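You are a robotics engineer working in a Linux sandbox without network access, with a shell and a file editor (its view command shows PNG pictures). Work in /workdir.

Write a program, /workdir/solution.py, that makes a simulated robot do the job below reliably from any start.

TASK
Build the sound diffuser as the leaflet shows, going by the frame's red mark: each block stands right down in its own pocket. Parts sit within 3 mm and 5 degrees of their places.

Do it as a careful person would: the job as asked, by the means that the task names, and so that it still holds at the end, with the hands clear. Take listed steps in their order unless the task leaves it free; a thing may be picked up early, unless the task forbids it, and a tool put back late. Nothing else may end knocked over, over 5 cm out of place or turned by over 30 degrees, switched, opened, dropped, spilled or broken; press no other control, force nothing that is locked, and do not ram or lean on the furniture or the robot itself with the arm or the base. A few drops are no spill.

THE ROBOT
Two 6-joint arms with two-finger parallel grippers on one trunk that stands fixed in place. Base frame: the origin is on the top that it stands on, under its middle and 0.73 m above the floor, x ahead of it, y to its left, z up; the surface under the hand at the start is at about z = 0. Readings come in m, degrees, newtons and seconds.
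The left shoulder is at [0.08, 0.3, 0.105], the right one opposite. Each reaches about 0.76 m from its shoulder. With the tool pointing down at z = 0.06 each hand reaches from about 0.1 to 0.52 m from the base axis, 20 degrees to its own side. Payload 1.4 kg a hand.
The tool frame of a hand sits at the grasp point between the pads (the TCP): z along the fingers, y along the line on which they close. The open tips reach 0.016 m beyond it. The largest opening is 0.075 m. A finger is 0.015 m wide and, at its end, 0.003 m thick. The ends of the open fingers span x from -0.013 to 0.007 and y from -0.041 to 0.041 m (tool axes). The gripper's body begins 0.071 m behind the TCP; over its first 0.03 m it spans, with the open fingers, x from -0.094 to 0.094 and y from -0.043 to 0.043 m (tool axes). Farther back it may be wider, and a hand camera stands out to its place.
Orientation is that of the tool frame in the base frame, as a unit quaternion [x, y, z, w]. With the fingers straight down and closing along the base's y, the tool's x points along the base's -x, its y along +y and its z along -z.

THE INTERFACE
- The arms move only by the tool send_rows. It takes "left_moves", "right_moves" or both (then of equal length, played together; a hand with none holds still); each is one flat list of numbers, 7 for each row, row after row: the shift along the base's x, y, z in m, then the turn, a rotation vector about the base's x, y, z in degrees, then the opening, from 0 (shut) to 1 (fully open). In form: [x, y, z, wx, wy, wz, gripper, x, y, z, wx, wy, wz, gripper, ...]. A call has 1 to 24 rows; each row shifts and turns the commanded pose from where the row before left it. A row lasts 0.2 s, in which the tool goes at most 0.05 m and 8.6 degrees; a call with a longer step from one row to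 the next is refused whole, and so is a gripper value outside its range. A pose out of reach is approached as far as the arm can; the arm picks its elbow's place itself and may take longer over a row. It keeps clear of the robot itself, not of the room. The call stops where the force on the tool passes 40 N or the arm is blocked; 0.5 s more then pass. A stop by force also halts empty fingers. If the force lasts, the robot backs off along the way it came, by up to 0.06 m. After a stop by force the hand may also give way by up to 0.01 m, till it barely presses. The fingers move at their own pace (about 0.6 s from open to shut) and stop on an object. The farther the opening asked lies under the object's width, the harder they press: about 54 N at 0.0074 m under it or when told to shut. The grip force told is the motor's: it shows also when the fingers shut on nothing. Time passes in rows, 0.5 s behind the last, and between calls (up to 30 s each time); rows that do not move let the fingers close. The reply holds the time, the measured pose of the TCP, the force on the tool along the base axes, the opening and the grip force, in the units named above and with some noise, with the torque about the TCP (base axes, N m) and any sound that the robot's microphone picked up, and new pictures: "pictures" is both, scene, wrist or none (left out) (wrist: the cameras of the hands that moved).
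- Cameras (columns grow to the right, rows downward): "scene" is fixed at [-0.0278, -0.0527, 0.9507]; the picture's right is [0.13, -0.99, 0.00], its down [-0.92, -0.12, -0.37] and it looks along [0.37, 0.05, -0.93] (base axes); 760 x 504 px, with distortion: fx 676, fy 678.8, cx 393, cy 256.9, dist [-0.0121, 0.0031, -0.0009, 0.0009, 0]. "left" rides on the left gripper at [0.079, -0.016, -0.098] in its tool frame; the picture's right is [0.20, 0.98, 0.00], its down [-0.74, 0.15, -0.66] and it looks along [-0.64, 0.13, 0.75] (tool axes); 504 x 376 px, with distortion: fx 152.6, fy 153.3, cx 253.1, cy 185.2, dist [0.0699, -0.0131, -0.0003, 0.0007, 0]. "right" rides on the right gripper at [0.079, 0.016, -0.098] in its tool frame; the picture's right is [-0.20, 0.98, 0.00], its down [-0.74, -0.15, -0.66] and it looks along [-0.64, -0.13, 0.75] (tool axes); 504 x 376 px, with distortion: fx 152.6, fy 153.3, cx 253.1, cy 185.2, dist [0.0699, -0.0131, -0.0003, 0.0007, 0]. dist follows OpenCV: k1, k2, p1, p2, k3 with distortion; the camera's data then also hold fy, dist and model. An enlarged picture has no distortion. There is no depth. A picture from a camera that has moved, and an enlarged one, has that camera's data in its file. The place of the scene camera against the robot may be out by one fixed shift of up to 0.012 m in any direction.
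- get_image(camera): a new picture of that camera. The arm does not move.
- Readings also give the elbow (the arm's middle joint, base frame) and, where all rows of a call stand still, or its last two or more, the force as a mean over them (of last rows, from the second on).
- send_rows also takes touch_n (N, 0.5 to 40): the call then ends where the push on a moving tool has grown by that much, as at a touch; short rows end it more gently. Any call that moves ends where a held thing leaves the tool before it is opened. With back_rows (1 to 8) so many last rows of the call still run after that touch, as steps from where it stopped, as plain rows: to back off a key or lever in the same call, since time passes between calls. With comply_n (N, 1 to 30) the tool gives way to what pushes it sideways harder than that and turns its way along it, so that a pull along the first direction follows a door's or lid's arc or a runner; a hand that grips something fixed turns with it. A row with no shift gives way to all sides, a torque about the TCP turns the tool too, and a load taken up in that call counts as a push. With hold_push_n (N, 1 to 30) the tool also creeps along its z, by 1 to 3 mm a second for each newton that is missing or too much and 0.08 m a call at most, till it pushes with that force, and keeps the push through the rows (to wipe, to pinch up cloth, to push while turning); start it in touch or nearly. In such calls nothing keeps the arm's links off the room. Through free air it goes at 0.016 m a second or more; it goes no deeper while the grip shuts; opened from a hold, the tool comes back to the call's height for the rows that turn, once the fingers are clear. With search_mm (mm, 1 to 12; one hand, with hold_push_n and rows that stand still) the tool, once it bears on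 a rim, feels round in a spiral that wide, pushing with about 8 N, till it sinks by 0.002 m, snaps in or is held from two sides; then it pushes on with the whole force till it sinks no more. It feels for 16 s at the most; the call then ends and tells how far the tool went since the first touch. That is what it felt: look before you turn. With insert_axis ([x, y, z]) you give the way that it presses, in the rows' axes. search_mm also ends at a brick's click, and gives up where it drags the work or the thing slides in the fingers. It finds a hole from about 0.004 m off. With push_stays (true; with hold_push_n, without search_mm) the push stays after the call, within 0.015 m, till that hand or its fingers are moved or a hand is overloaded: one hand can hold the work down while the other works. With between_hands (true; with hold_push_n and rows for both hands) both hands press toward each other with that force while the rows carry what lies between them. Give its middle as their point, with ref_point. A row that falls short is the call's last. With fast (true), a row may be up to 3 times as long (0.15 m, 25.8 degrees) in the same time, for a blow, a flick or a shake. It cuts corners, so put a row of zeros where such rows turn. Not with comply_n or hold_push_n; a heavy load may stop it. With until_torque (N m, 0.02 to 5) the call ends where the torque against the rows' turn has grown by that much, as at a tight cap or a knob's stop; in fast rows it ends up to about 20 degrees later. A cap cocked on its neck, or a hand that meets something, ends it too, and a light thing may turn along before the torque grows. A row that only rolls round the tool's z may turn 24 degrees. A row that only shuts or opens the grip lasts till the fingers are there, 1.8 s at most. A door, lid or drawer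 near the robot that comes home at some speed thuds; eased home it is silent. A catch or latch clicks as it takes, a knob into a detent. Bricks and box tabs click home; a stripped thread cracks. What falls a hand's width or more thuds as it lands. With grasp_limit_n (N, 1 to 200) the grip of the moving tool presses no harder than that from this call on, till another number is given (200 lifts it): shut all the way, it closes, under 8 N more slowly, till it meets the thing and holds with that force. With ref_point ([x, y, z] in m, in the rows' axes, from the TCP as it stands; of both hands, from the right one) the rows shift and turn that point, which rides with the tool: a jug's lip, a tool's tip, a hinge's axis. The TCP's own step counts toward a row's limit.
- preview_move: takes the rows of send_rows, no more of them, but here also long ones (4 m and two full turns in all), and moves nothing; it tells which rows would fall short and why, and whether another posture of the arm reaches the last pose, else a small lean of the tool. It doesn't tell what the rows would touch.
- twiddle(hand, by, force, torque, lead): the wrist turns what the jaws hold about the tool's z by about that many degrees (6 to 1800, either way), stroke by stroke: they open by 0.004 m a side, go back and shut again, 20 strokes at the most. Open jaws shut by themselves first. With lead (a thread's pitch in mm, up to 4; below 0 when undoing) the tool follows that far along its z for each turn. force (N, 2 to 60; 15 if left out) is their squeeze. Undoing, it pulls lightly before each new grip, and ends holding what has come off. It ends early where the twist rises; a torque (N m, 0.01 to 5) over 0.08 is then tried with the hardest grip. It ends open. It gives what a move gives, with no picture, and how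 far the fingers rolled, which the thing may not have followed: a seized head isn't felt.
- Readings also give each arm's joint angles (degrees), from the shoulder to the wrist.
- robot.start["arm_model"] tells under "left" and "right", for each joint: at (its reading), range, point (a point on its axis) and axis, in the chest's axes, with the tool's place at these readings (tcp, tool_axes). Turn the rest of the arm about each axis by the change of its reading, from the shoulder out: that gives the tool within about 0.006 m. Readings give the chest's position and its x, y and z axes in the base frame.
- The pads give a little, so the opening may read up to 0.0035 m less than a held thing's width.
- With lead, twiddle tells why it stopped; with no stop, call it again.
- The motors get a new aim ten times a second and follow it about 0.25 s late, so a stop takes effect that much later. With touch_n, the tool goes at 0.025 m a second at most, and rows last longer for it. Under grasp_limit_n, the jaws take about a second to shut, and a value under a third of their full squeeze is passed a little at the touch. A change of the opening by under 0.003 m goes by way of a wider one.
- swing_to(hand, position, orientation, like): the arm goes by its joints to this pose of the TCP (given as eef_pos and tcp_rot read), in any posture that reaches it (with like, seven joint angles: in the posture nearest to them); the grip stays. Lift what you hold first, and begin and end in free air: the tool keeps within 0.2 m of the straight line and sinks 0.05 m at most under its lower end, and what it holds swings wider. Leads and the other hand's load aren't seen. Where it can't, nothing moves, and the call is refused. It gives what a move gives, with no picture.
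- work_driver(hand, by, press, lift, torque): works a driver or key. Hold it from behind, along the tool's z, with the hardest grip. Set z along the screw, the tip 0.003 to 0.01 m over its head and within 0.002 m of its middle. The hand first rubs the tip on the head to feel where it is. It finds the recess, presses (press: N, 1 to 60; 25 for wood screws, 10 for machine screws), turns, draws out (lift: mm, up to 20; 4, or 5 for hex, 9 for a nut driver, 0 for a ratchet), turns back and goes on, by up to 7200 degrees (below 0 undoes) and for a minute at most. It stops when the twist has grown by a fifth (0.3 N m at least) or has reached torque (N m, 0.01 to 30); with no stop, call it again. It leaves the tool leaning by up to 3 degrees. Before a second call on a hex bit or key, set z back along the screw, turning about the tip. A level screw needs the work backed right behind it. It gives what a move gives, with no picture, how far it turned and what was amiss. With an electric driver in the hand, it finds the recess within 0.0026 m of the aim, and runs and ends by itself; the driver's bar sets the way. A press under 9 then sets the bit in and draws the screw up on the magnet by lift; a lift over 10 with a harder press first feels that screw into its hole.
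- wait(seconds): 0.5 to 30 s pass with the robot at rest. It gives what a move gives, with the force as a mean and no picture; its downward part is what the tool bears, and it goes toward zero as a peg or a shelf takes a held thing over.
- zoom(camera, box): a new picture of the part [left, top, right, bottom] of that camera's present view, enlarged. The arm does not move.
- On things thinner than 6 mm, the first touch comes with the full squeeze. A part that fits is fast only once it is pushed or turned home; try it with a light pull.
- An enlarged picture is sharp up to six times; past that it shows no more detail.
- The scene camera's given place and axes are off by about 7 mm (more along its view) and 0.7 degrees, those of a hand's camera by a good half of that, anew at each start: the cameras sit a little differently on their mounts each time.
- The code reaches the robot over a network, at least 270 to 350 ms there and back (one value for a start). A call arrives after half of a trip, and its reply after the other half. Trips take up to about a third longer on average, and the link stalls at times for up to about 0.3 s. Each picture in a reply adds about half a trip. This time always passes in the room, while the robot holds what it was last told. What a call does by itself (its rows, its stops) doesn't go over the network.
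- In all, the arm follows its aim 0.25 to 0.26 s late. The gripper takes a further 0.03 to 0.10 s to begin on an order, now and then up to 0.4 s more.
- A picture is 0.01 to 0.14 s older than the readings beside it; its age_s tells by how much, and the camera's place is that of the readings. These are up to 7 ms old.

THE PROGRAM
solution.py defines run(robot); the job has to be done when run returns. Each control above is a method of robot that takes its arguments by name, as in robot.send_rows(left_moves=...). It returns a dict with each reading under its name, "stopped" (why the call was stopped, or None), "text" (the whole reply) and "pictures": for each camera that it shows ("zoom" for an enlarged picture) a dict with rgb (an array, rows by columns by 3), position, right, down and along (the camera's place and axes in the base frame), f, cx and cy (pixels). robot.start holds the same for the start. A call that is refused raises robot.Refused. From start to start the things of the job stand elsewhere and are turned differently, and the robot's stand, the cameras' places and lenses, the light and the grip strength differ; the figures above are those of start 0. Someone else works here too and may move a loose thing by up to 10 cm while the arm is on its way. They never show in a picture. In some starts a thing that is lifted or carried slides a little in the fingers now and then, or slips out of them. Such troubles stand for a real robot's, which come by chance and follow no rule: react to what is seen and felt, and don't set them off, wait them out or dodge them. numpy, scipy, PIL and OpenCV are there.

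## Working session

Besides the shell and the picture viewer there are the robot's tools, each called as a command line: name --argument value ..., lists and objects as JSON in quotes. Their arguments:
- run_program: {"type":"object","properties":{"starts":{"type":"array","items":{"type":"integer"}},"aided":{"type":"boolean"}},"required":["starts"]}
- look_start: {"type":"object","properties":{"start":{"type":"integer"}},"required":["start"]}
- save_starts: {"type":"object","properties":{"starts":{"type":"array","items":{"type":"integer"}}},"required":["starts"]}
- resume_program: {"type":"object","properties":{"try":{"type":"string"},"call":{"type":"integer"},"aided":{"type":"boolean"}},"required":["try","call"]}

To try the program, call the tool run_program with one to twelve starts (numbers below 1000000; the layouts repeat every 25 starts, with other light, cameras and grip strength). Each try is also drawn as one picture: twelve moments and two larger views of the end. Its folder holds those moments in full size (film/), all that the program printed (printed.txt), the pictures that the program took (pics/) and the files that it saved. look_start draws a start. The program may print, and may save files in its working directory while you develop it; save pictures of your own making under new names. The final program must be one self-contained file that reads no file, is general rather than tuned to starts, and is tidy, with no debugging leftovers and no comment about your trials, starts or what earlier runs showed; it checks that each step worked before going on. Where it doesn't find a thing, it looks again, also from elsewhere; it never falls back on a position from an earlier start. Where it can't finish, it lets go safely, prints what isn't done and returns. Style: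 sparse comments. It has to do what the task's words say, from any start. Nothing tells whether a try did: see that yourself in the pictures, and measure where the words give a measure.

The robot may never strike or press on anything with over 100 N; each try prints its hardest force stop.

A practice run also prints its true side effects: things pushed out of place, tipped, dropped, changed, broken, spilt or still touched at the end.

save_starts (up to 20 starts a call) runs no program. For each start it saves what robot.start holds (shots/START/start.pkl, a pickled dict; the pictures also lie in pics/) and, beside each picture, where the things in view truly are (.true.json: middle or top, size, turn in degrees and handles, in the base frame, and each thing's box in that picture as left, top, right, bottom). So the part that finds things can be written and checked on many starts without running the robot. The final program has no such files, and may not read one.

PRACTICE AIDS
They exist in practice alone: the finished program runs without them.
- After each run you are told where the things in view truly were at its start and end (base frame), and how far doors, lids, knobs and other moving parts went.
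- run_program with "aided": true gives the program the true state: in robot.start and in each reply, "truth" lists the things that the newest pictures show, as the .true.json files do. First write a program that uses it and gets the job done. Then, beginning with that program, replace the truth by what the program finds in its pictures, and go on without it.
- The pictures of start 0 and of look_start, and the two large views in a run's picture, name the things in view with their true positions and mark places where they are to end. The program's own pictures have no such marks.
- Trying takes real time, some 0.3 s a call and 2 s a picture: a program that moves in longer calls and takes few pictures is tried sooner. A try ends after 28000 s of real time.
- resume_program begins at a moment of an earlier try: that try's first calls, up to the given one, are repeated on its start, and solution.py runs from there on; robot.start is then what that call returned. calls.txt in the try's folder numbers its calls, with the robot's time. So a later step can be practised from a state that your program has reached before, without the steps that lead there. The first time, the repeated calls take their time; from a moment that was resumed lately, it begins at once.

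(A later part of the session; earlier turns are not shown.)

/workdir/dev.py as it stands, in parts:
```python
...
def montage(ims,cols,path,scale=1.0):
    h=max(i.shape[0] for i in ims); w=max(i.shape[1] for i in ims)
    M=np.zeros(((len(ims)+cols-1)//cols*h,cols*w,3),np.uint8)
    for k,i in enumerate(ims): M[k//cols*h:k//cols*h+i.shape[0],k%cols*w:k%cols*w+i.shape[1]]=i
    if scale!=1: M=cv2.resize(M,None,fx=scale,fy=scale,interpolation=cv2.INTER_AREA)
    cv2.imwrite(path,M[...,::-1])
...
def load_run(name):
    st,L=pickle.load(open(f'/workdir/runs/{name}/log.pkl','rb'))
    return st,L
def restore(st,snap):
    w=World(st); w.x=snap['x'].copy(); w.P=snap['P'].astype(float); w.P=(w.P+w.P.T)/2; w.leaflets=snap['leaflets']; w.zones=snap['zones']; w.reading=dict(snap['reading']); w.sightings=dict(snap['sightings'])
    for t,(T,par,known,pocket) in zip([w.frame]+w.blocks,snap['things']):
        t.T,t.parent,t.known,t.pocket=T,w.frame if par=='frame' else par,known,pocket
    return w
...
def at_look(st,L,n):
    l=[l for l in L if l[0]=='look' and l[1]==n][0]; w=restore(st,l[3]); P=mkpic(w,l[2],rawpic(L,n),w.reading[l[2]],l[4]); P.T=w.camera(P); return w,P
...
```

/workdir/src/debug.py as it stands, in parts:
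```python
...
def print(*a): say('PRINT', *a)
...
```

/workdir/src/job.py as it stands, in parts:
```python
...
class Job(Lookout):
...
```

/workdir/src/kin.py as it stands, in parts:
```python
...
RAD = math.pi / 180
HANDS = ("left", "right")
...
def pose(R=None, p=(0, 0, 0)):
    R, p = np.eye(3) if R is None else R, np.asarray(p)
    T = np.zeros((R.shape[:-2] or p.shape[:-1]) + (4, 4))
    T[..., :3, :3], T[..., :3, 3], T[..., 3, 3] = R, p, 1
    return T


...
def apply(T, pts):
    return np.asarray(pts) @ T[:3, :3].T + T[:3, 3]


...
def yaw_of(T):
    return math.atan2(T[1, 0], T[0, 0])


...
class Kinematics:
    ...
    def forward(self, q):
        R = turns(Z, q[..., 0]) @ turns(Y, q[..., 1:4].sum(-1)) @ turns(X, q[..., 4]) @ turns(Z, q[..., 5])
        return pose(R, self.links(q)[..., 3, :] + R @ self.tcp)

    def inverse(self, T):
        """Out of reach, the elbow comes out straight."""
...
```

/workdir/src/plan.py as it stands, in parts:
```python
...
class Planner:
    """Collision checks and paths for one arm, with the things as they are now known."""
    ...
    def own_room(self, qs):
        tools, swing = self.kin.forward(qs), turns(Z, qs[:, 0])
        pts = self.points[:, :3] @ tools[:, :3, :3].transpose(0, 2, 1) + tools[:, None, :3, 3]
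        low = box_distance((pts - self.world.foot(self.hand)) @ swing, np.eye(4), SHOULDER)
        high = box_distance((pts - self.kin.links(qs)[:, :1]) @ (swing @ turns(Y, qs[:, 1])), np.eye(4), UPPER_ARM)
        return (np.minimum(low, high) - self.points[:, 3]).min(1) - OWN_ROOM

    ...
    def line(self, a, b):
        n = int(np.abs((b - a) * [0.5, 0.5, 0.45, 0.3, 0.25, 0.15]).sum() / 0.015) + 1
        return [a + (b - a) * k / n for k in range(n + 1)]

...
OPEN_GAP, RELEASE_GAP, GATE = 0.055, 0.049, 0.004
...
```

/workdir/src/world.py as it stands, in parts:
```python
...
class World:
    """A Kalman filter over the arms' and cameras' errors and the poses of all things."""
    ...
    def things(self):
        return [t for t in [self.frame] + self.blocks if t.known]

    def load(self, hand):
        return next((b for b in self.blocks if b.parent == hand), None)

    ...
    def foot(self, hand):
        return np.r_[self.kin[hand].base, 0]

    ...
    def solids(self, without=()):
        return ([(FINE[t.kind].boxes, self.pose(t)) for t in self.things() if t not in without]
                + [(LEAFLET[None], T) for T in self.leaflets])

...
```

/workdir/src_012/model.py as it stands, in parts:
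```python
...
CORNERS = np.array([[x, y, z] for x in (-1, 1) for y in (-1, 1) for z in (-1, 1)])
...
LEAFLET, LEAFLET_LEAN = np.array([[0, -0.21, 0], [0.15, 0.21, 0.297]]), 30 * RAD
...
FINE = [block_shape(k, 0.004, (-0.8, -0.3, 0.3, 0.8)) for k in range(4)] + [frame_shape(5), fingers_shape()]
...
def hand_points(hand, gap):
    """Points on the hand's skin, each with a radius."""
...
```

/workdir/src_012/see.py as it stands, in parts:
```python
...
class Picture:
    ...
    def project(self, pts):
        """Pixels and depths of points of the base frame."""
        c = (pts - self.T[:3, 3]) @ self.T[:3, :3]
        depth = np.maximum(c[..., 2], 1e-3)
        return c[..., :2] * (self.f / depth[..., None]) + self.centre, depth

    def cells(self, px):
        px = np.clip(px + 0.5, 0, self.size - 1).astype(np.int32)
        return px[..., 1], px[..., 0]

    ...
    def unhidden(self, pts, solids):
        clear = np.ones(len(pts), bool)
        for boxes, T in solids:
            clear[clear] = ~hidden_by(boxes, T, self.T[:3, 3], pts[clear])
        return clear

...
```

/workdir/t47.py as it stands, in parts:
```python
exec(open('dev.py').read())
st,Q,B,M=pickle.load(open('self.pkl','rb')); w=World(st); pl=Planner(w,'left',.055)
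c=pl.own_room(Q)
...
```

run_program --starts '[4,5,8,0,3,7,11,12,14,22,24,2]' --aided true

```text
start 4: the program ran to its end; ended at 669 s after 398 calls; force stops 0; side effects: none; picture: runs/014_start4/film.png
truly, at the start (base frame, m): diffuser frame middle [0.323, -0.07, 0.016], turned -90.0 degrees; short block middle [0.168, -0.228, 0.015], turned -81.0 degrees; short block middle [0.107, 0.029, 0.015], turned -116.0 degrees; short block middle [0.496, 0.184, 0.015], turned -98.0 degrees; short block middle [0.387, 0.088, 0.015], turned -85.0 degrees; medium block middle [0.366, -0.234, 0.028], turned -93.0 degrees; medium block middle [0.256, -0.227, 0.028], turned -76.0 degrees; medium block middle [0.105, 0.118, 0.028], turned -90.0 degrees; medium block middle [0.274, -0.303, 0.028], turned -45.0 degrees; long block middle [0.444, -0.258, 0.04], turned 158.0 degrees; long block middle [0.31, 0.107, 0.04], turned -85.0 degrees; long block middle [0.281, 0.193, 0.04], turned -99.0 degrees; long block middle [0.388, -0.385, 0.04], turned 138.0 degrees; extra long block middle [0.467, -0.335, 0.053], turned -94.0 degrees; extra long block middle [0.172, -0.332, 0.053], turned -84.0 degrees; extra long block middle [0.458, 0.08, 0.053], turned 142.0 degrees
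truly, at the end (base frame, m): diffuser frame middle [0.323, -0.07, 0.016], turned -90.0 degrees; short block middle [0.393, -0.047, 0.033], turned -90.0 degrees; short block middle [0.3, 0.0, 0.033], turned -90.0 degrees; short block middle [0.253, -0.093, 0.033], turned 180.0 degrees; short block middle [0.346, -0.14, 0.033], turned -90.0 degrees; medium block middle [0.394, -0.14, 0.046], turned -90.0 degrees; medium block middle [0.299, -0.093, 0.046], turned -90.0 degrees; medium block middle [0.346, -0.046, 0.046], turned -90.0 degrees; medium block middle [0.253, 0.0, 0.046], turned 0.0 degrees; long block middle [0.3, -0.14, 0.058], turned 180.0 degrees; long block middle [0.393, 0.0, 0.058], turned -90.0 degrees; long block middle [0.347, -0.093, 0.058], turned -90.0 degrees; long block middle [0.253, -0.047, 0.058], turned -180.0 degrees; extra long block middle [0.393, -0.094, 0.071], turned -90.0 degrees; extra long block middle [0.253, -0.14, 0.071], turned 0.0 degrees; extra long block middle [0.299, -0.046, 0.071], turned 180.0 degrees
seated 16 calls 398 sim 669.1 real 714 cpu 59 troubles ['medium block: a block is not where it was']

start 5: the program ran to its end; ended at 674 s after 389 calls; force stops 0; side effects: none; picture: runs/014_start5/film.png
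truly, at the start (base frame, m): diffuser frame middle [0.322, 0.035, 0.016], turned -89.0 degrees; short block middle [0.112, -0.081, 0.015], turned -104.0 degrees; short block middle [0.166, 0.098, 0.015], turned -10.0 degrees; short block middle [0.449, 0.298, 0.015], turned 163.0 degrees; short block middle [0.39, 0.211, 0.015], turned -73.0 degrees; medium block middle [0.378, -0.161, 0.028], turned -77.0 degrees; medium block middle [0.305, -0.118, 0.028], turned -97.0 degrees; medium block middle [0.184, 0.312, 0.028], turned -167.0 degrees; medium block middle [0.253, -0.255, 0.028], turned -104.0 degrees; long block middle [0.466, -0.158, 0.04], turned 49.0 degrees; long block middle [0.315, 0.213, 0.04], turned -89.0 degrees; long block middle [0.289, 0.299, 0.04], turned -116.0 degrees; long block middle [0.4, -0.241, 0.04], turned -155.0 degrees; extra long block middle [0.473, -0.231, 0.053], turned -59.0 degrees; extra long block middle [0.152, -0.194, 0.053], turned -95.0 degrees; extra long block middle [0.475, 0.158, 0.053], turned -30.0 degrees
truly, at the end (base frame, m): diffuser frame middle [0.322, 0.035, 0.016], turned -89.0 degrees; short block middle [0.253, 0.011, 0.033], turned -89.0 degrees; short block middle [0.347, -0.034, 0.033], turned 1.0 degrees; short block middle [0.298, 0.105, 0.033], turned 91.0 degrees; short block middle [0.393, 0.06, 0.033], turned -89.0 degrees; medium block middle [0.345, 0.059, 0.046], turned -89.0 degrees; medium block middle [0.299, 0.011, 0.046], turned 91.0 degrees; medium block middle [0.394, -0.034, 0.046], turned -89.0 degrees; long block middle [0.347, 0.013, 0.058], turned 91.0 degrees; long block middle [0.391, 0.106, 0.058], turned -89.0 degrees; long block middle [0.301, -0.035, 0.058], turned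 -179.0 degrees; long block middle [0.252, 0.057, 0.058], turned -89.0 degrees; extra long block middle [0.299, 0.058, 0.071], turned 1.0 degrees; extra long block middle [0.253, -0.036, 0.071], turned -89.0 degrees; extra long block middle [0.393, 0.013, 0.071], turned 1.0 degrees; extra long block middle [0.345, 0.106, 0.071], turned -180.0 degrees
seated 16 calls 389 sim 673.4 real 722 cpu 60 troubles ['short block: a block is not where it was', 'medium block: stopped in row 7 (left hand): the held t', 'extra long block: stopped in row 7 (left hand): the he']

start 8: the program ran to its end; ended at 666 s after 395 calls; force stops 0; side effects: none; picture: runs/014_start8/film.png
truly, at the start (base frame, m): diffuser frame middle [0.322, -0.058, 0.016], turned -91.0 degrees; short block middle [0.09, -0.101, 0.015], turned 86.0 degrees; short block middle [0.211, 0.097, 0.015], turned -115.0 degrees; short block middle [0.454, 0.197, 0.015], turned 11.0 degrees; short block middle [0.353, 0.09, 0.015], turned -78.0 degrees; medium block middle [0.374, -0.213, 0.028], turned -105.0 degrees; medium block middle [0.299, -0.201, 0.028], turned -88.0 degrees; medium block middle [0.132, 0.184, 0.028], turned 128.0 degrees; medium block middle [0.345, -0.28, 0.028], turned -101.0 degrees; long block middle [0.457, -0.225, 0.04], turned 74.0 degrees; long block middle [0.289, 0.086, 0.04], turned -89.0 degrees; long block middle [0.303, 0.202, 0.04], turned -80.0 degrees; long block middle [0.378, -0.358, 0.04], turned -128.0 degrees; extra long block middle [0.477, -0.308, 0.053], turned -51.0 degrees; extra long block middle [0.215, -0.353, 0.053], turned -120.0 degrees; extra long block middle [0.448, 0.099, 0.053], turned -84.0 degrees
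truly, at the end (base frame, m): diffuser frame middle [0.322, -0.058, 0.016], turned -91.0 degrees; short block middle [0.301, 0.013, 0.033], turned 89.0 degrees; short block middle [0.393, -0.036, 0.033], turned 179.0 degrees; short block middle [0.344, -0.129, 0.033], turned 0.0 degrees; short block middle [0.252, -0.08, 0.033], turned -91.0 degrees; medium block middle [0.299, -0.081, 0.046], turned -92.0 degrees; medium block middle [0.254, 0.013, 0.046], turned -91.0 degrees; medium block middle [0.347, -0.035, 0.046], turned 89.0 degrees; medium block middle [0.391, -0.13, 0.046], turned -91.0 degrees; long block middle [0.394, 0.01, 0.058], turned 89.0 degrees; long block middle [0.253, -0.033, 0.058], turned 179.0 degrees; long block middle [0.346, -0.082, 0.058], turned -91.0 degrees; long block middle [0.298, -0.128, 0.058], turned -91.0 degrees; extra long block middle [0.251, -0.127, 0.071], turned -1.0 degrees; extra long block middle [0.392, -0.083, 0.071], turned -91.0 degrees; extra long block middle [0.3, -0.035, 0.071], turned -92.0 degrees
seated 16 calls 395 sim 665.9 real 720 cpu 61 troubles ['medium block: it has slid in the fingers', 'medium block: stopped in row 8 (right hand): the held ']

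start 0: the program ran to its end; ended at 337 s after 185 calls; force stops 0; side effects: none; picture: runs/014_start0/film.png
truly, at the start (base frame, m): diffuser frame middle [0.275, 0.037, 0.016], turned -89.0 degrees; short block middle [0.177, -0.158, 0.015], turned -58.0 degrees; short block middle [0.113, 0.113, 0.015], turned -77.0 degrees; short block middle [0.413, 0.343, 0.015], turned -94.0 degrees; short block middle [0.436, 0.119, 0.015], turned -107.0 degrees; medium block middle [0.458, -0.029, 0.028], turned -91.0 degrees; medium block middle [0.394, -0.152, 0.028], turned -103.0 degrees; medium block middle [0.157, 0.288, 0.028], turned -114.0 degrees; medium block middle [0.312, -0.253, 0.028], turned -77.0 degrees; long block middle [0.474, -0.106, 0.04], turned 72.0 degrees; long block middle [0.316, 0.208, 0.04], turned -95.0 degrees; long block middle [0.323, 0.301, 0.04], turned -107.0 degrees; long block middle [0.393, -0.256, 0.04], turned -102.0 degrees; extra long block middle [0.482, -0.246, 0.053], turned -96.0 degrees; extra long block middle [0.231, -0.254, 0.053], turned -70.0 degrees; extra long block middle [0.448, 0.197, 0.053], turned 27.0 degrees
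truly, at the end (base frame, m): diffuser frame middle [0.275, 0.037, 0.016], turned -88.0 degrees; short block middle [0.206, 0.012, 0.033], turned 2.0 degrees; short block middle [0.301, -0.033, 0.033], turned -89.0 degrees; short block middle [0.25, 0.106, 0.033], turned -179.0 degrees; short block middle [0.345, 0.062, 0.033], turned -88.0 degrees; medium block middle [0.298, 0.061, 0.046], turned -88.0 degrees; medium block middle [0.348, -0.032, 0.046], turned -88.0 degrees; medium block middle [0.157, 0.288, 0.028], turned -114.0 degrees; medium block middle [0.253, 0.013, 0.046], turned -88.0 degrees; long block middle [0.474, -0.106, 0.04], turned 72.0 degrees; long block middle [0.316, 0.208, 0.04], turned -95.0 degrees; long block middle [0.323, 0.301, 0.04], turned -107.0 degrees; long block middle [0.393, -0.256, 0.04], turned -102.0 degrees; extra long block middle [0.482, -0.246, 0.053], turned -96.0 degrees; extra long block middle [0.231, -0.254, 0.053], turned -70.0 degrees; extra long block middle [0.448, 0.197, 0.053], turned 27.0 degrees
seated 7 calls 185 sim 337.3 real 373 cpu 36 troubles []

start 3: the program ran to its end; ended at 187 s after 94 calls; force stops 0; side effects: none; picture: runs/014_start3/film.png
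truly, at the start (base frame, m): diffuser frame middle [0.369, 0.029, 0.016], turned -100.0 degrees; short block middle [0.193, -0.081, 0.015], turned 100.0 degrees; short block middle [0.556, 0.283, 0.015], turned 3.0 degrees; short block middle [0.381, 0.193, 0.015], turned -98.0 degrees; medium block middle [0.372, -0.139, 0.028], turned -65.0 degrees; medium block middle [0.268, -0.138, 0.028], turned -117.0 degrees; medium block middle [0.228, 0.272, 0.028], turned -71.0 degrees; medium block middle [0.246, -0.233, 0.028], turned -94.0 degrees; long block middle [0.47, -0.176, 0.04], turned -96.0 degrees; long block middle [0.289, 0.202, 0.04], turned -67.0 degrees; long block middle [0.331, 0.295, 0.04], turned 21.0 degrees; long block middle [0.376, -0.22, 0.04], turned -100.0 degrees; extra long block middle [0.442, -0.27, 0.053], turned -106.0 degrees; extra long block middle [0.454, 0.196, 0.053], turned -75.0 degrees; extra long block middle [0.401, 0.286, 0.053], turned -77.0 degrees; red patch plug middle [0.357, -0.42, 0.005], turned -105.0 degrees
truly, at the end (base frame, m): diffuser frame middle [0.369, 0.029, 0.016], turned -100.0 degrees; short block middle [0.379, -0.044, 0.033], turned 80.0 degrees; short block middle [0.296, 0.018, 0.033], turned -99.0 degrees; short block middle [0.556, 0.283, 0.015], turned 3.0 degrees; short block middle [0.442, 0.039, 0.033], turned -100.0 degrees; medium block middle [0.372, -0.139, 0.028], turned -65.0 degrees; medium block middle [0.268, -0.138, 0.028], turned -117.0 degrees; medium block middle [0.228, 0.272, 0.028], turned -71.0 degrees; medium block middle [0.246, -0.233, 0.028], turned -94.0 degrees; long block middle [0.47, -0.176, 0.04], turned -96.0 degrees; long block middle [0.289, 0.202, 0.04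], turned -67.0 degrees; long block middle [0.331, 0.295, 0.04], turned 21.0 degrees; long block middle [0.376, -0.22, 0.04], turned -100.0 degrees; extra long block middle [0.442, -0.27, 0.053], turned -106.0 degrees; extra long block middle [0.127, -0.072, 0.053], turned 8.0 degrees; extra long block middle [0.454, 0.196, 0.053], turned -75.0 degrees
seated 3 calls 94 sim 186.8 real 216 cpu 23 troubles ['short block: the fingers have met something']

start 7: the program ran to its end; ended at 638 s after 374 calls; force stops 0; side effects: none; picture: runs/014_start7/film.png
truly, at the start (base frame, m): diffuser frame middle [0.335, 0.029, 0.016], turned -88.0 degrees; short block middle [0.174, -0.022, 0.015], turned 136.0 degrees; short block middle [0.263, 0.223, 0.015], turned -80.0 degrees; short block middle [0.518, 0.302, 0.015], turned -178.0 degrees; short block middle [0.368, 0.231, 0.015], turned -78.0 degrees; medium block middle [0.394, -0.162, 0.028], turned -60.0 degrees; medium block middle [0.294, -0.141, 0.028], turned -127.0 degrees; medium block middle [0.19, 0.311, 0.028], turned 110.0 degrees; medium block middle [0.306, -0.228, 0.028], turned -94.0 degrees; long block middle [0.468, -0.115, 0.04], turned -94.0 degrees; long block middle [0.175, 0.112, 0.04], turned -86.0 degrees; long block middle [0.312, 0.31, 0.04], turned 27.0 degrees; long block middle [0.379, -0.277, 0.04], turned -166.0 degrees; extra long block middle [0.478, -0.252, 0.053], turned -96.0 degrees; extra long block middle [0.204, -0.222, 0.053], turned -89.0 degrees; extra long block middle [0.457, 0.204, 0.053], turned -68.0 degrees
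truly, at the end (base frame, m): diffuser frame middle [0.335, 0.029, 0.016], turned -88.0 degrees; short block middle [0.361, -0.041, 0.033], turned 92.0 degrees; short block middle [0.405, 0.055, 0.033], turned -88.0 degrees; short block middle [0.266, 0.004, 0.033], turned -178.0 degrees; short block middle [0.309, 0.099, 0.033], turned -88.0 degrees; medium block middle [0.263, 0.097, 0.046], turned 2.0 degrees; medium block middle [0.408, -0.039, 0.046], turned -88.0 degrees; medium block middle [0.313, 0.005, 0.046], turned 1.0 degrees; medium block middle [0.358, 0.053, 0.046], turned -88.0 degrees; long block middle [0.314, -0.042, 0.058], turned -88.0 degrees; long block middle [0.264, 0.05, 0.058], turned -88.0 degrees; long block middle [0.403, 0.101, 0.058], turned 2.0 degrees; long block middle [0.36, 0.006, 0.058], turned -88.0 degrees; extra long block middle [0.311, 0.052, 0.071], turned -88.0 degrees; extra long block middle [0.267, -0.043, 0.071], turned -88.0 degrees; extra long block middle [0.406, 0.008, 0.071], turned -178.0 degrees
seated 16 calls 374 sim 638.3 real 694 cpu 56 troubles []

start 11: the program ran to its end; ended at 179 s after 89 calls; force stops 0; side effects: none; picture: runs/014_start11/film.png
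truly, at the start (base frame, m): diffuser frame middle [0.327, -0.086, 0.016], turned -88.0 degrees; short block middle [0.147, -0.078, 0.015], turned -116.0 degrees; short block middle [0.104, 0.025, 0.015], turned -122.0 degrees; short block middle [0.572, 0.188, 0.015], turned -68.0 degrees; short block middle [0.368, 0.144, 0.015], turned -65.0 degrees; medium block middle [0.406, -0.258, 0.028], turned -89.0 degrees; medium block middle [0.306, -0.24, 0.028], turned -98.0 degrees; medium block middle [0.154, 0.144, 0.028], turned -76.0 degrees; medium block middle [0.341, -0.314, 0.028], turned -80.0 degrees; long block middle [0.476, -0.246, 0.04], turned -110.0 degrees; long block middle [0.294, 0.063, 0.04], turned -79.0 degrees; long block middle [0.294, 0.19, 0.04], turned -90.0 degrees; long block middle [0.294, -0.386, 0.04], turned 155.0 degrees; extra long block middle [0.454, -0.334, 0.053], turned -78.0 degrees; extra long block middle [0.188, -0.345, 0.053], turned -88.0 degrees; extra long block middle [0.462, 0.066, 0.053], turned 26.0 degrees
truly, at the end (base frame, m): diffuser frame middle [0.327, -0.086, 0.016], turned -88.0 degrees; short block middle [0.301, -0.017, 0.033], turned -88.0 degrees; short block middle [0.258, -0.112, 0.033], turned -87.0 degrees; short block middle [0.572, 0.188, 0.015], turned -68.0 degrees; short block middle [0.397, -0.06, 0.033], turned -88.0 degrees; medium block middle [0.406, -0.258, 0.028], turned -89.0 degrees; medium block middle [0.306, -0.24, 0.028], turned -98.0 degrees; medium block middle [0.154, 0.144, 0.028], turned -76.0 degrees; medium block middle [0.341, -0.314, 0.028], turned -80.0 degrees; long block middle [0.476, -0.246, 0.04], turned -110.0 degrees; long block middle [0.294, 0.063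, 0.04], turned -79.0 degrees; long block middle [0.294, 0.19, 0.04], turned -90.0 degrees; long block middle [0.294, -0.386, 0.04], turned 155.0 degrees; extra long block middle [0.454, -0.334, 0.053], turned -78.0 degrees; extra long block middle [0.188, -0.345, 0.053], turned -88.0 degrees; extra long block middle [0.462, 0.066, 0.053], turned 26.0 degrees
seated 3 calls 89 sim 178.4 real 215 cpu 24 troubles []

start 12: the program ran to its end; ended at 182 s after 86 calls; force stops 0; side effects: none; picture: runs/014_start12/film.png
truly, at the start (base frame, m): diffuser frame middle [0.238, -0.028, 0.016], turned -92.0 degrees; short block middle [0.063, -0.078, 0.015], turned 106.0 degrees; short block middle [0.138, 0.137, 0.015], turned -55.0 degrees; short block middle [0.413, 0.249, 0.015], turned -91.0 degrees; short block middle [0.325, 0.14, 0.015], turned -97.0 degrees; medium block middle [0.344, -0.206, 0.028], turned -78.0 degrees; medium block middle [0.265, -0.188, 0.028], turned -130.0 degrees; medium block middle [0.172, 0.244, 0.028], turned -107.0 degrees; medium block middle [0.155, -0.29, 0.028], turned -75.0 degrees; long block middle [0.395, -0.138, 0.04], turned -80.0 degrees; long block middle [0.252, 0.16, 0.04], turned -78.0 degrees; long block middle [0.255, 0.255, 0.04], turned -71.0 degrees; long block middle [0.361, -0.297, 0.04], turned -96.0 degrees; extra long block middle [0.444, -0.291, 0.053], turned -115.0 degrees; extra long block middle [0.084, -0.145, 0.053], turned -87.0 degrees; extra long block middle [0.402, 0.072, 0.053], turned -81.0 degrees
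truly, at the end (base frame, m): diffuser frame middle [0.238, -0.028, 0.016], turned -92.0 degrees; short block middle [0.063, -0.078, 0.015], turned 106.0 degrees; short block middle [0.309, -0.007, 0.033], turned -3.0 degrees; short block middle [0.217, 0.044, 0.033], turned -92.0 degrees; short block middle [0.259, -0.099, 0.033], turned -92.0 degrees; medium block middle [0.344, -0.206, 0.028], turned -78.0 degrees; medium block middle [0.265, -0.188, 0.028], turned -130.0 degrees; medium block middle [0.172, 0.244, 0.028], turned -107.0 degrees; medium block middle [0.155, -0.29, 0.028], turned -75.0 degrees; long block middle [0.395, -0.138, 0.04], turned -80.0 degrees; long block middle [0.252, 0.16, 0.04], turned -78.0 degrees; long block middle [0.255, 0.255, 0.04], turned -71.0 degrees; long block middle [0.361, -0.297, 0.04], turned -96.0 degrees; extra long block middle [0.444, -0.291, 0.053], turned -115.0 degrees; extra long block middle [0.084, -0.145, 0.053], turned -87.0 degrees; extra long block middle [0.402, 0.072, 0.053], turned -81.0 degrees
seated 3 calls 86 sim 181.5 real 212 cpu 25 troubles []

start 14: the program ran to its end; ended at 183 s after 88 calls; force stops 0; side effects: none; picture: runs/014_start14/film.png
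truly, at the start (base frame, m): diffuser frame middle [0.343, -0.004, 0.016], turned -87.0 degrees; short block middle [0.184, -0.159, 0.015], turned -24.0 degrees; short block middle [0.179, 0.001, 0.015], turned -42.0 degrees; short block middle [0.542, 0.247, 0.015], turned -9.0 degrees; short block middle [0.348, 0.153, 0.015], turned -85.0 degrees; medium block middle [0.365, -0.17, 0.028], turned -77.0 degrees; medium block middle [0.187, -0.085, 0.028], turned -92.0 degrees; medium block middle [0.192, 0.197, 0.028], turned 167.0 degrees; medium block middle [0.256, -0.165, 0.028], turned -84.0 degrees; long block middle [0.465, -0.209, 0.04], turned -115.0 degrees; long block middle [0.285, 0.16, 0.04], turned -86.0 degrees; long block middle [0.303, 0.27, 0.04], turned -91.0 degrees; long block middle [0.398, -0.297, 0.04], turned -178.0 degrees; extra long block middle [0.481, -0.296, 0.053], turned 127.0 degrees; extra long block middle [0.221, -0.257, 0.053], turned -85.0 degrees; extra long block middle [0.456, 0.157, 0.053], turned -96.0 degrees
truly, at the end (base frame, m): diffuser frame middle [0.343, -0.004, 0.016], turned -87.0 degrees; short block middle [0.317, 0.065, 0.033], turned -87.0 degrees; short block middle [0.37, -0.074, 0.033], turned -87.0 degrees; short block middle [0.542, 0.247, 0.015], turned -9.0 degrees; short block middle [0.412, 0.022, 0.033], turned -88.0 degrees; medium block middle [0.365, -0.17, 0.028], turned -77.0 degrees; medium block middle [0.187, -0.085, 0.028], turned -92.0 degrees; medium block middle [0.192, 0.197, 0.028], turned 167.0 degrees; medium block middle [0.256, -0.165, 0.028], turned -84.0 degrees; long block middle [0.465, -0.209, 0.04], turned -115.0 degrees; long block middle [0.285, 0.16, 0.04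], turned -86.0 degrees; long block middle [0.303, 0.27, 0.04], turned -91.0 degrees; long block middle [0.398, -0.297, 0.04], turned -178.0 degrees; extra long block middle [0.481, -0.296, 0.053], turned 127.0 degrees; extra long block middle [0.221, -0.257, 0.053], turned -85.0 degrees; extra long block middle [0.456, 0.157, 0.053], turned -96.0 degrees
seated 3 calls 88 sim 182.9 real 213 cpu 24 troubles []

start 22: the program ran to its end; ended at 194 s after 87 calls; force stops 0; side effects: none; picture: runs/014_start22/film.png
truly, at the start (base frame, m): diffuser frame middle [0.346, -0.001, 0.016], turned -92.0 degrees; short block middle [0.124, -0.063, 0.015], turned -134.0 degrees; short block middle [0.157, 0.017, 0.015], turned -122.0 degrees; short block middle [0.575, 0.243, 0.015], turned -146.0 degrees; short block middle [0.38, 0.153, 0.015], turned -101.0 degrees; medium block middle [0.367, -0.182, 0.028], turned -93.0 degrees; medium block middle [0.266, -0.18, 0.028], turned -82.0 degrees; medium block middle [0.24, 0.247, 0.028], turned 6.0 degrees; medium block middle [0.306, -0.293, 0.028], turned -79.0 degrees; long block middle [0.459, -0.191, 0.04], turned -68.0 degrees; long block middle [0.29, 0.158, 0.04], turned -65.0 degrees; long block middle [0.303, 0.231, 0.04], turned -86.0 degrees; long block middle [0.379, -0.294, 0.04], turned -86.0 degrees; extra long block middle [0.46, -0.296, 0.053], turned -61.0 degrees; extra long block middle [0.118, -0.17, 0.053], turned -130.0 degrees; extra long block middle [0.461, 0.17, 0.053], turned -88.0 degrees
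truly, at the end (base frame, m): diffuser frame middle [0.346, -0.001, 0.016], turned -92.0 degrees; short block middle [0.367, -0.072, 0.033], turned 178.0 degrees; short block middle [0.275, -0.023, 0.033], turned 178.0 degrees; short block middle [0.575, 0.243, 0.015], turned -146.0 degrees; short block middle [0.325, 0.069, 0.033], turned -91.0 degrees; medium block middle [0.367, -0.182, 0.028], turned -93.0 degrees; medium block middle [0.266, -0.18, 0.028], turned -82.0 degrees; medium block middle [0.24, 0.247, 0.028], turned 6.0 degrees; medium block middle [0.306, -0.293, 0.028], turned -79.0 degrees; long block middle [0.459, -0.191, 0.04], turned -68.0 degrees; long block middle [0.29, 0.158, 0.04], turned -65.0 degrees; long block middle [0.303, 0.231, 0.04], turned -86.0 degrees; long block middle [0.379, -0.294, 0.04], turned -86.0 degrees; extra long block middle [0.46, -0.296, 0.053], turned -61.0 degrees; extra long block middle [0.118, -0.17, 0.053], turned -130.0 degrees; extra long block middle [0.461, 0.17, 0.053], turned -88.0 degrees
seated 3 calls 87 sim 193.7 real 226 cpu 24 troubles []

start 24: the program ran to its end; ended at 665 s after 384 calls; force stops 0; side effects: none; picture: runs/014_start24/film.png
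truly, at the start (base frame, m): diffuser frame middle [0.324, -0.073, 0.016], turned -91.0 degrees; short block middle [0.168, -0.086, 0.015], turned -52.0 degrees; short block middle [0.122, 0.039, 0.015], turned -164.0 degrees; short block middle [0.556, 0.169, 0.015], turned 145.0 degrees; short block middle [0.398, 0.104, 0.015], turned -71.0 degrees; medium block middle [0.369, -0.242, 0.028], turned -113.0 degrees; medium block middle [0.267, -0.236, 0.028], turned -123.0 degrees; medium block middle [0.112, 0.127, 0.028], turned -68.0 degrees; medium block middle [0.291, -0.337, 0.028], turned -103.0 degrees; long block middle [0.439, -0.234, 0.04], turned -16.0 degrees; long block middle [0.303, 0.09, 0.04], turned -76.0 degrees; long block middle [0.271, 0.176, 0.04], turned -97.0 degrees; long block middle [0.37, -0.31, 0.04], turned -88.0 degrees; extra long block middle [0.45, -0.358, 0.053], turned -101.0 degrees; extra long block middle [0.199, -0.315, 0.053], turned -117.0 degrees; extra long block middle [0.47, 0.108, 0.053], turned -83.0 degrees
truly, at the end (base frame, m): diffuser frame middle [0.324, -0.073, 0.016], turned -91.0 degrees; short block middle [0.395, -0.051, 0.033], turned -91.0 degrees; short block middle [0.302, -0.003, 0.033], turned -91.0 degrees; short block middle [0.254, -0.095, 0.033], turned 89.0 degrees; short block middle [0.347, -0.144, 0.033], turned -91.0 degrees; medium block middle [0.393, -0.145, 0.046], turned -91.0 degrees; medium block middle [0.348, -0.051, 0.046], turned -91.0 degrees; medium block middle [0.256, -0.002, 0.046], turned -91.0 degrees; medium block middle [0.3, -0.096, 0.046], turned -91.0 degrees; long block middle [0.299, -0.143, 0.058], turned -1.0 degrees; long block middle [0.396, -0.004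, 0.058], turned -91.0 degrees; long block middle [0.347, -0.097, 0.058], turned -91.0 degrees; long block middle [0.255, -0.048, 0.058], turned -1.0 degrees; extra long block middle [0.253, -0.142, 0.071], turned -91.0 degrees; extra long block middle [0.394, -0.098, 0.071], turned -91.0 degrees; extra long block middle [0.301, -0.049, 0.071], turned -91.0 degrees
seated 16 calls 384 sim 665.2 real 690 cpu 60 troubles ['short block: a block is not where it was', 'short block: it has slid in the fingers']

start 2: the program ran to its end; ended at 323 s after 177 calls; force stops 0; side effects: none; picture: runs/014_start2/film.png
truly, at the start (base frame, m): diffuser frame middle [0.299, 0.031, 0.016], turned -86.0 degrees; short block middle [0.163, -0.139, 0.015], turned -96.0 degrees; short block middle [0.133, 0.14, 0.015], turned -82.0 degrees; short block middle [0.436, 0.28, 0.015], turned 71.0 degrees; short block middle [0.375, 0.183, 0.015], turned -92.0 degrees; medium block middle [0.364, -0.169, 0.028], turned -104.0 degrees; medium block middle [0.279, -0.144, 0.028], turned -94.0 degrees; medium block middle [0.146, 0.283, 0.028], turned -169.0 degrees; medium block middle [0.237, -0.25, 0.028], turned -48.0 degrees; long block middle [0.456, -0.108, 0.04], turned -86.0 degrees; long block middle [0.292, 0.187, 0.04], turned -96.0 degrees; long block middle [0.257, 0.316, 0.04], turned -74.0 degrees; long block middle [0.404, -0.275, 0.04], turned 159.0 degrees; extra long block middle [0.462, -0.201, 0.053], turned -100.0 degrees; extra long block middle [0.147, -0.216, 0.053], turned -77.0 degrees; extra long block middle [0.46, 0.198, 0.053], turned -97.0 degrees
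truly, at the end (base frame, m): diffuser frame middle [0.299, 0.031, 0.016], turned -86.0 degrees; short block middle [0.326, -0.038, 0.033], turned -86.0 degrees; short block middle [0.23, 0.003, 0.033], turned -86.0 degrees; short block middle [0.271, 0.099, 0.033], turned 3.0 degrees; short block middle [0.367, 0.059, 0.033], turned -86.0 degrees; medium block middle [0.277, 0.006, 0.046], turned -86.0 degrees; medium block middle [0.373, -0.035, 0.046], turned -86.0 degrees; medium block middle [0.146, 0.283, 0.028], turned -169.0 degrees; medium block middle [0.321, 0.055, 0.046], turned 4.0 degrees; long block middle [0.456, -0.108, 0.04], turned -86.0 degrees; long block middle [0.292, 0.187, 0.04], turned -96.0 degrees; long block middle [0.257, 0.316, 0.04], turned -74.0 degrees; long block middle [0.404, -0.275, 0.04], turned 159.0 degrees; extra long block middle [0.462, -0.201, 0.053], turned -100.0 degrees; extra long block middle [0.147, -0.216, 0.053], turned -77.0 degrees; extra long block middle [0.46, 0.198, 0.053], turned -97.0 degrees
seated 7 calls 177 sim 323.2 real 368 cpu 34 troubles []
```

```bash
cd /workdir && cat >> dev.py <<'E'
def job_at(name,k=-1,tag='detour'):
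    st,L=load_run(name); l=[l for l in L if l[0]==tag][k]; w=restore(st,l[3])
    j=Job.__new__(Job); j.world=w; j.eyes=[]
    d=[l for l in L if l[0]=='detour']
    if d: j.spots,j.bare=d[0][4],d[0][5]
    class A:
        world=w
        def allows(s,h,c): return Planner(w,h,OPEN_GAP).own_room(np.array(c)).min()>0
        def q(s,h): return w.kin[h].inverse(w.reading[h])
    j.arms=A(); return j,w,st,L
def top(w,extra=(),c=(.35,.0),s=900,n=700):
    im=np.full((n,n,3),255,np.uint8)
    def P(p): return np.c_[n/2-(p[:,1]-c[1])*s,n/2-(p[:,0]-c[0])*s].astype(np.int32)
    cols=[(220,200,120),(0,140,140),(230,110,20),(90,50,20),(60,60,60)]
    for T,b in [(T,LEAFLET) for T in w.leaflets]:
        q=apply(T,(b[0]+b[1])/2+CORNERS*(b[1]-b[0])/2); cv2.polylines(im,[cv2.convexHull(P(q[q[:,2]>-.01]))],1,(150,150,255),1)
    for t in w.things():
        b=FINE[t.kind].bounds; cv2.fillConvexPoly(im,cv2.convexHull(P(apply(w.pose(t),(b[0]+b[1])/2+CORNERS*(b[1]-b[0])/2))),cols[t.kind])
    for h in HANDS: cv2.circle(im,tuple(P(w.foot(h)[None])[0].tolist()),int(.036*s),(0,0,0),1)
    for pts in extra:
        for u,z in zip(P(pts),pts[:,2]): cv2.circle(im,tuple(u.tolist()),1,(255,int(np.clip(z*1500,0,255)),255) if z>.04 else (255,0,0),-1)
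    return im
E
cat > t48.py <<'E'
exec(open('dev.py').read())
ims=[]
for s in (3,11,14,22):
    j,w,st,L=job_at(f'014_start{s}')
    b=[b for b in w.blocks if b.kind==0 and not b.pocket][0]; p=w.pose(b)[:3,3]
    print(s,p,round(yaw_of(w.pose(b))/RAD%90),[T[:3,3] for T in w.leaflets],[round(yaw_of(T)/RAD) for T in w.leaflets])
    best=None
    for l in L:
        if l[0]=='look':
            ww,P=at_look(st,L,l[1]); px,d=P.project(p)
            if (px>30).all() and (px<P.size-30).all() and P.usable[P.cells(px)] and P.unhidden(p[None]+[0,0,.016],ww.solids([x for x in ww.blocks if x.kind==0]))[0]:
                sc=P.f/d
                if best is None or sc>best[0]: best=(sc,P.rgb)
    ims+= [top(w,c=(.45,p[1]),s=1000,n=500),best[1]]
montage(ims,4,'m.png',.9)
E
python3 t48.py
```

```text
3 [0.553 0.278 0.015] 3 [array([0.512, 0.016, 0.   ]), array([0.46 , 0.544, 0.   ])] [0, -1]
11 [0.566 0.194 0.015] 22 [array([ 0.516, -0.068,  0.   ]), array([0.455, 0.457, 0.   ]), array([ 0.388, -0.653,  0.   ])] [0, 0, -2]Traceback (most recent call last):
  File "/workdir/t48.py", line 14, in <module>
    ims+= [top(w,c=(.45,p[1]),s=1000,n=500),best[1]]
                                            ~~~~^^^
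TypeError: 'NoneType' object is not subscriptable
```

View /workdir/m.png

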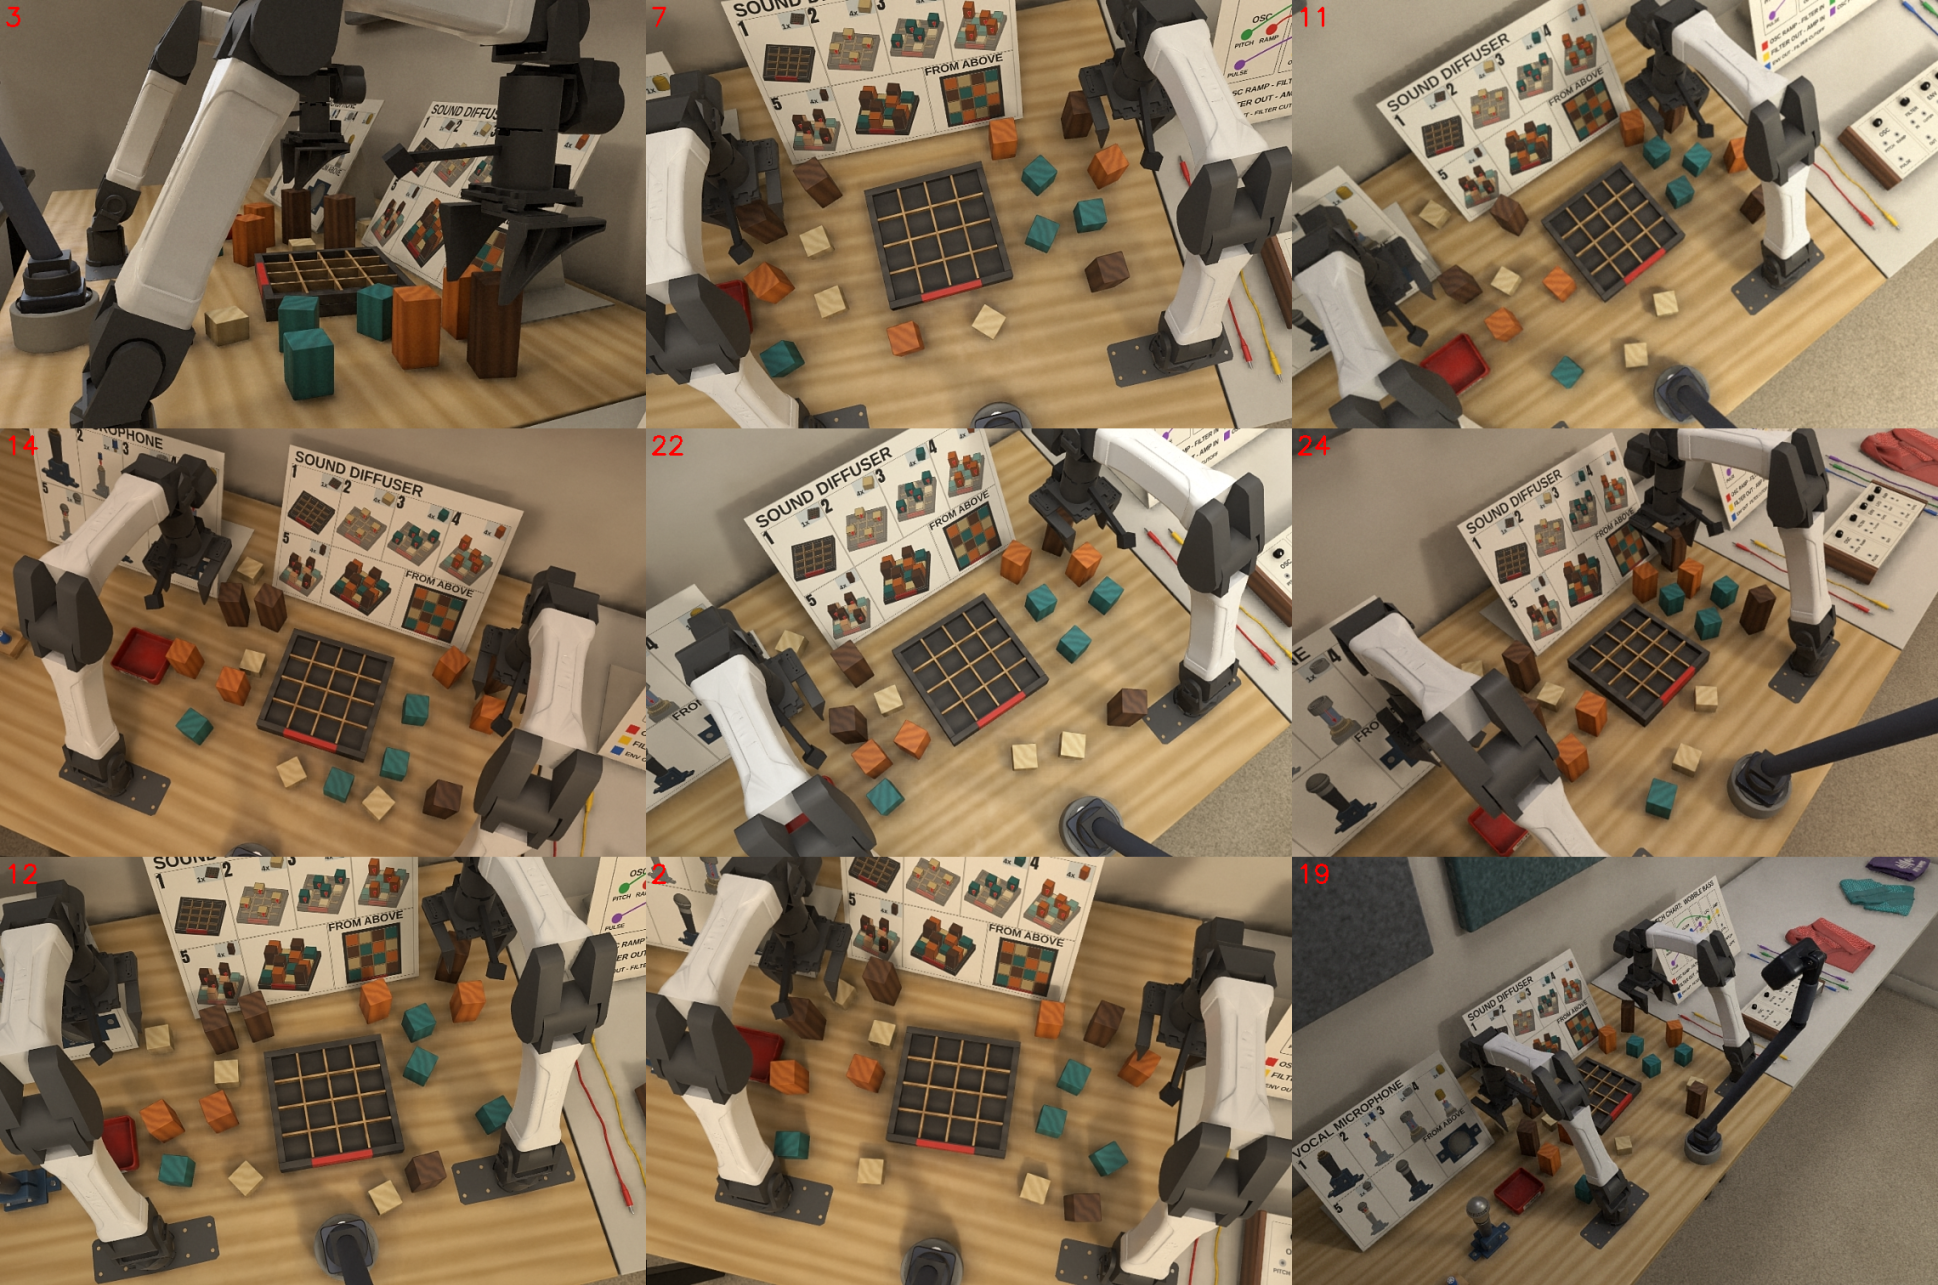

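```bash
cd /workdir && sed -i 's/if (px>30).all().*/if (px>10).all() and (px<P.size-10).all() and P.usable[P.cells(px)] and P.colour_at(p[None]+[0,0,.014],0)[0][0]>.4:/; s/best\[1\]\]/best[1] if best else np.zeros((9,9,3),"u1")]/' t48.py && python3 t48.py
```

```text
3 [0.553 0.278 0.015] 3 [array([0.512, 0.016, 0.   ]), array([0.46 , 0.544, 0.   ])] [0, -1]
11 [0.566 0.194 0.015] 22 [array([ 0.516, -0.068,  0.   ]), array([0.455, 0.457, 0.   ]), array([ 0.388, -0.653,  0.   ])] [0, 0, -2]
14 [0.544 0.249 0.015] 82 [array([ 0.526, -0.021,  0.   ]), array([0.46 , 0.501, 0.   ])] [0, 0]
22 [0.58  0.241 0.015] 34 [array([ 0.518, -0.027,  0.   ]), array([0.463, 0.497, 0.   ])] [-1, 0]
```

View /workdir/m.png

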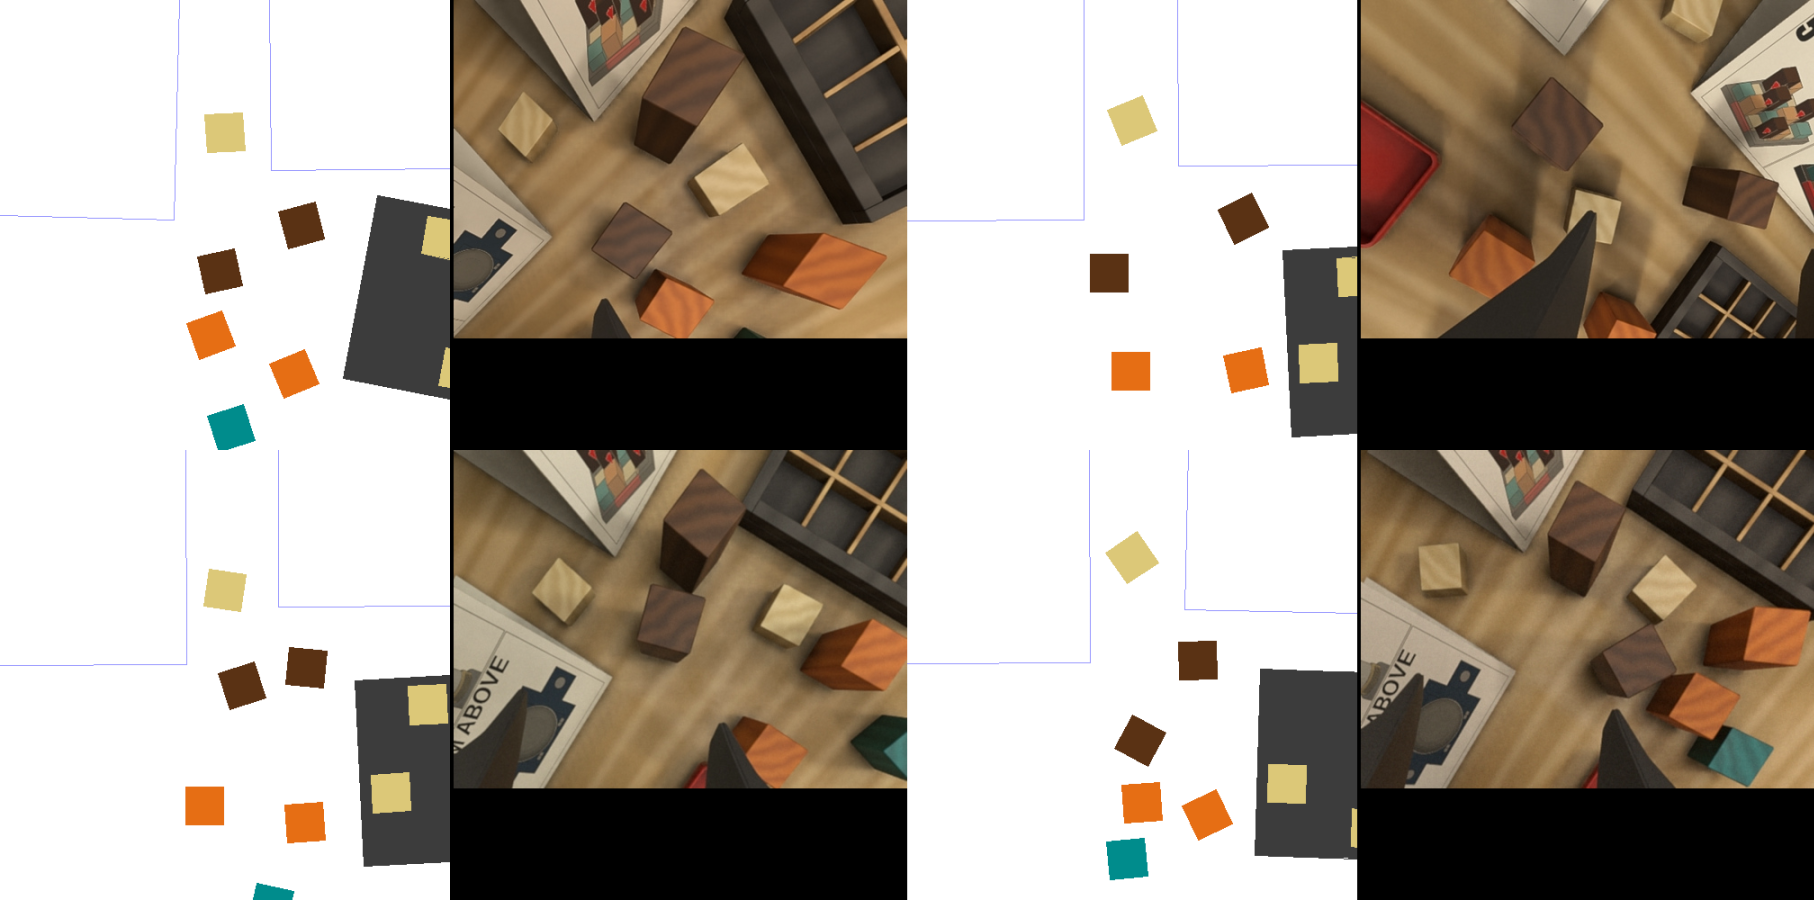

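```bash
cd /workdir && cat > t49.py <<'E'
exec(open('dev.py').read())
st,Q,B,M=pickle.load(open('self.pkl','rb')); w=World(st); h='left'; kin=w.kin[h]
Q,B=Q[M],B[M]
P=hand_points(h,.055); T=kin.forward(Q)
pts=P[:,:3]@T[:,:3,:3].transpose(0,2,1)+T[:,None,:3,3]
ims=[]
for lim in ((0,.04),(.04,.07),(.07,.1),(.1,.14),(.14,.2),(.2,.35)):
    im=np.full((400,400,3),255,np.uint8)
    for sel,col in ((B,(255,150,150)),(~B,(0,0,160))):
        a=pts[sel].reshape(-1,3); a=a[(a[:,2]>lim[0])&(a[:,2]<lim[1])]
        for p in a: cv2.circle(im,(int(250-p[1]*2000),int(250-p[0]*2000)),1,col,-1)
    for k in range(-150,251,50):
        cv2.line(im,(250-k,0),(250-k,399),(0,180,0),1+(k==0)); cv2.line(im,(0,250-k),(399,250-k),(0,180,0),1+(k==0))
    cv2.putText(im,f'{lim}',(3,15),0,.5,(0,0,0)); ims.append(im)
ims+=[cv2.imread('shots/3/pics/000_scene.png')[104:,:400,::-1],cv2.resize(cv2.imread('shots/19/pics/000_scene.png')[50:400,300:650,::-1],(400,400))]
montage(ims,4,'m.png')
E
python3 t49.py; python3 -c "
import json;print(json.load(open('/workdir/shots/3/pics/000_scene.json')))"
```

```text
{'position': [0.0699, -0.753, 0.3108], 'right': [0.9305, -0.3662, 0.0], 'down': [-0.0853, -0.2166, -0.9725], 'along': [0.3562, 0.905, -0.2328], 'f': 681.5, 'cx': 393.0, 'cy': 256.9, 'fy': 684.4, 'dist': [-0.0121, 0.0031, -0.0009, 0.0009, 0], 'model': 'radial', 'age_s': 0.046}
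```

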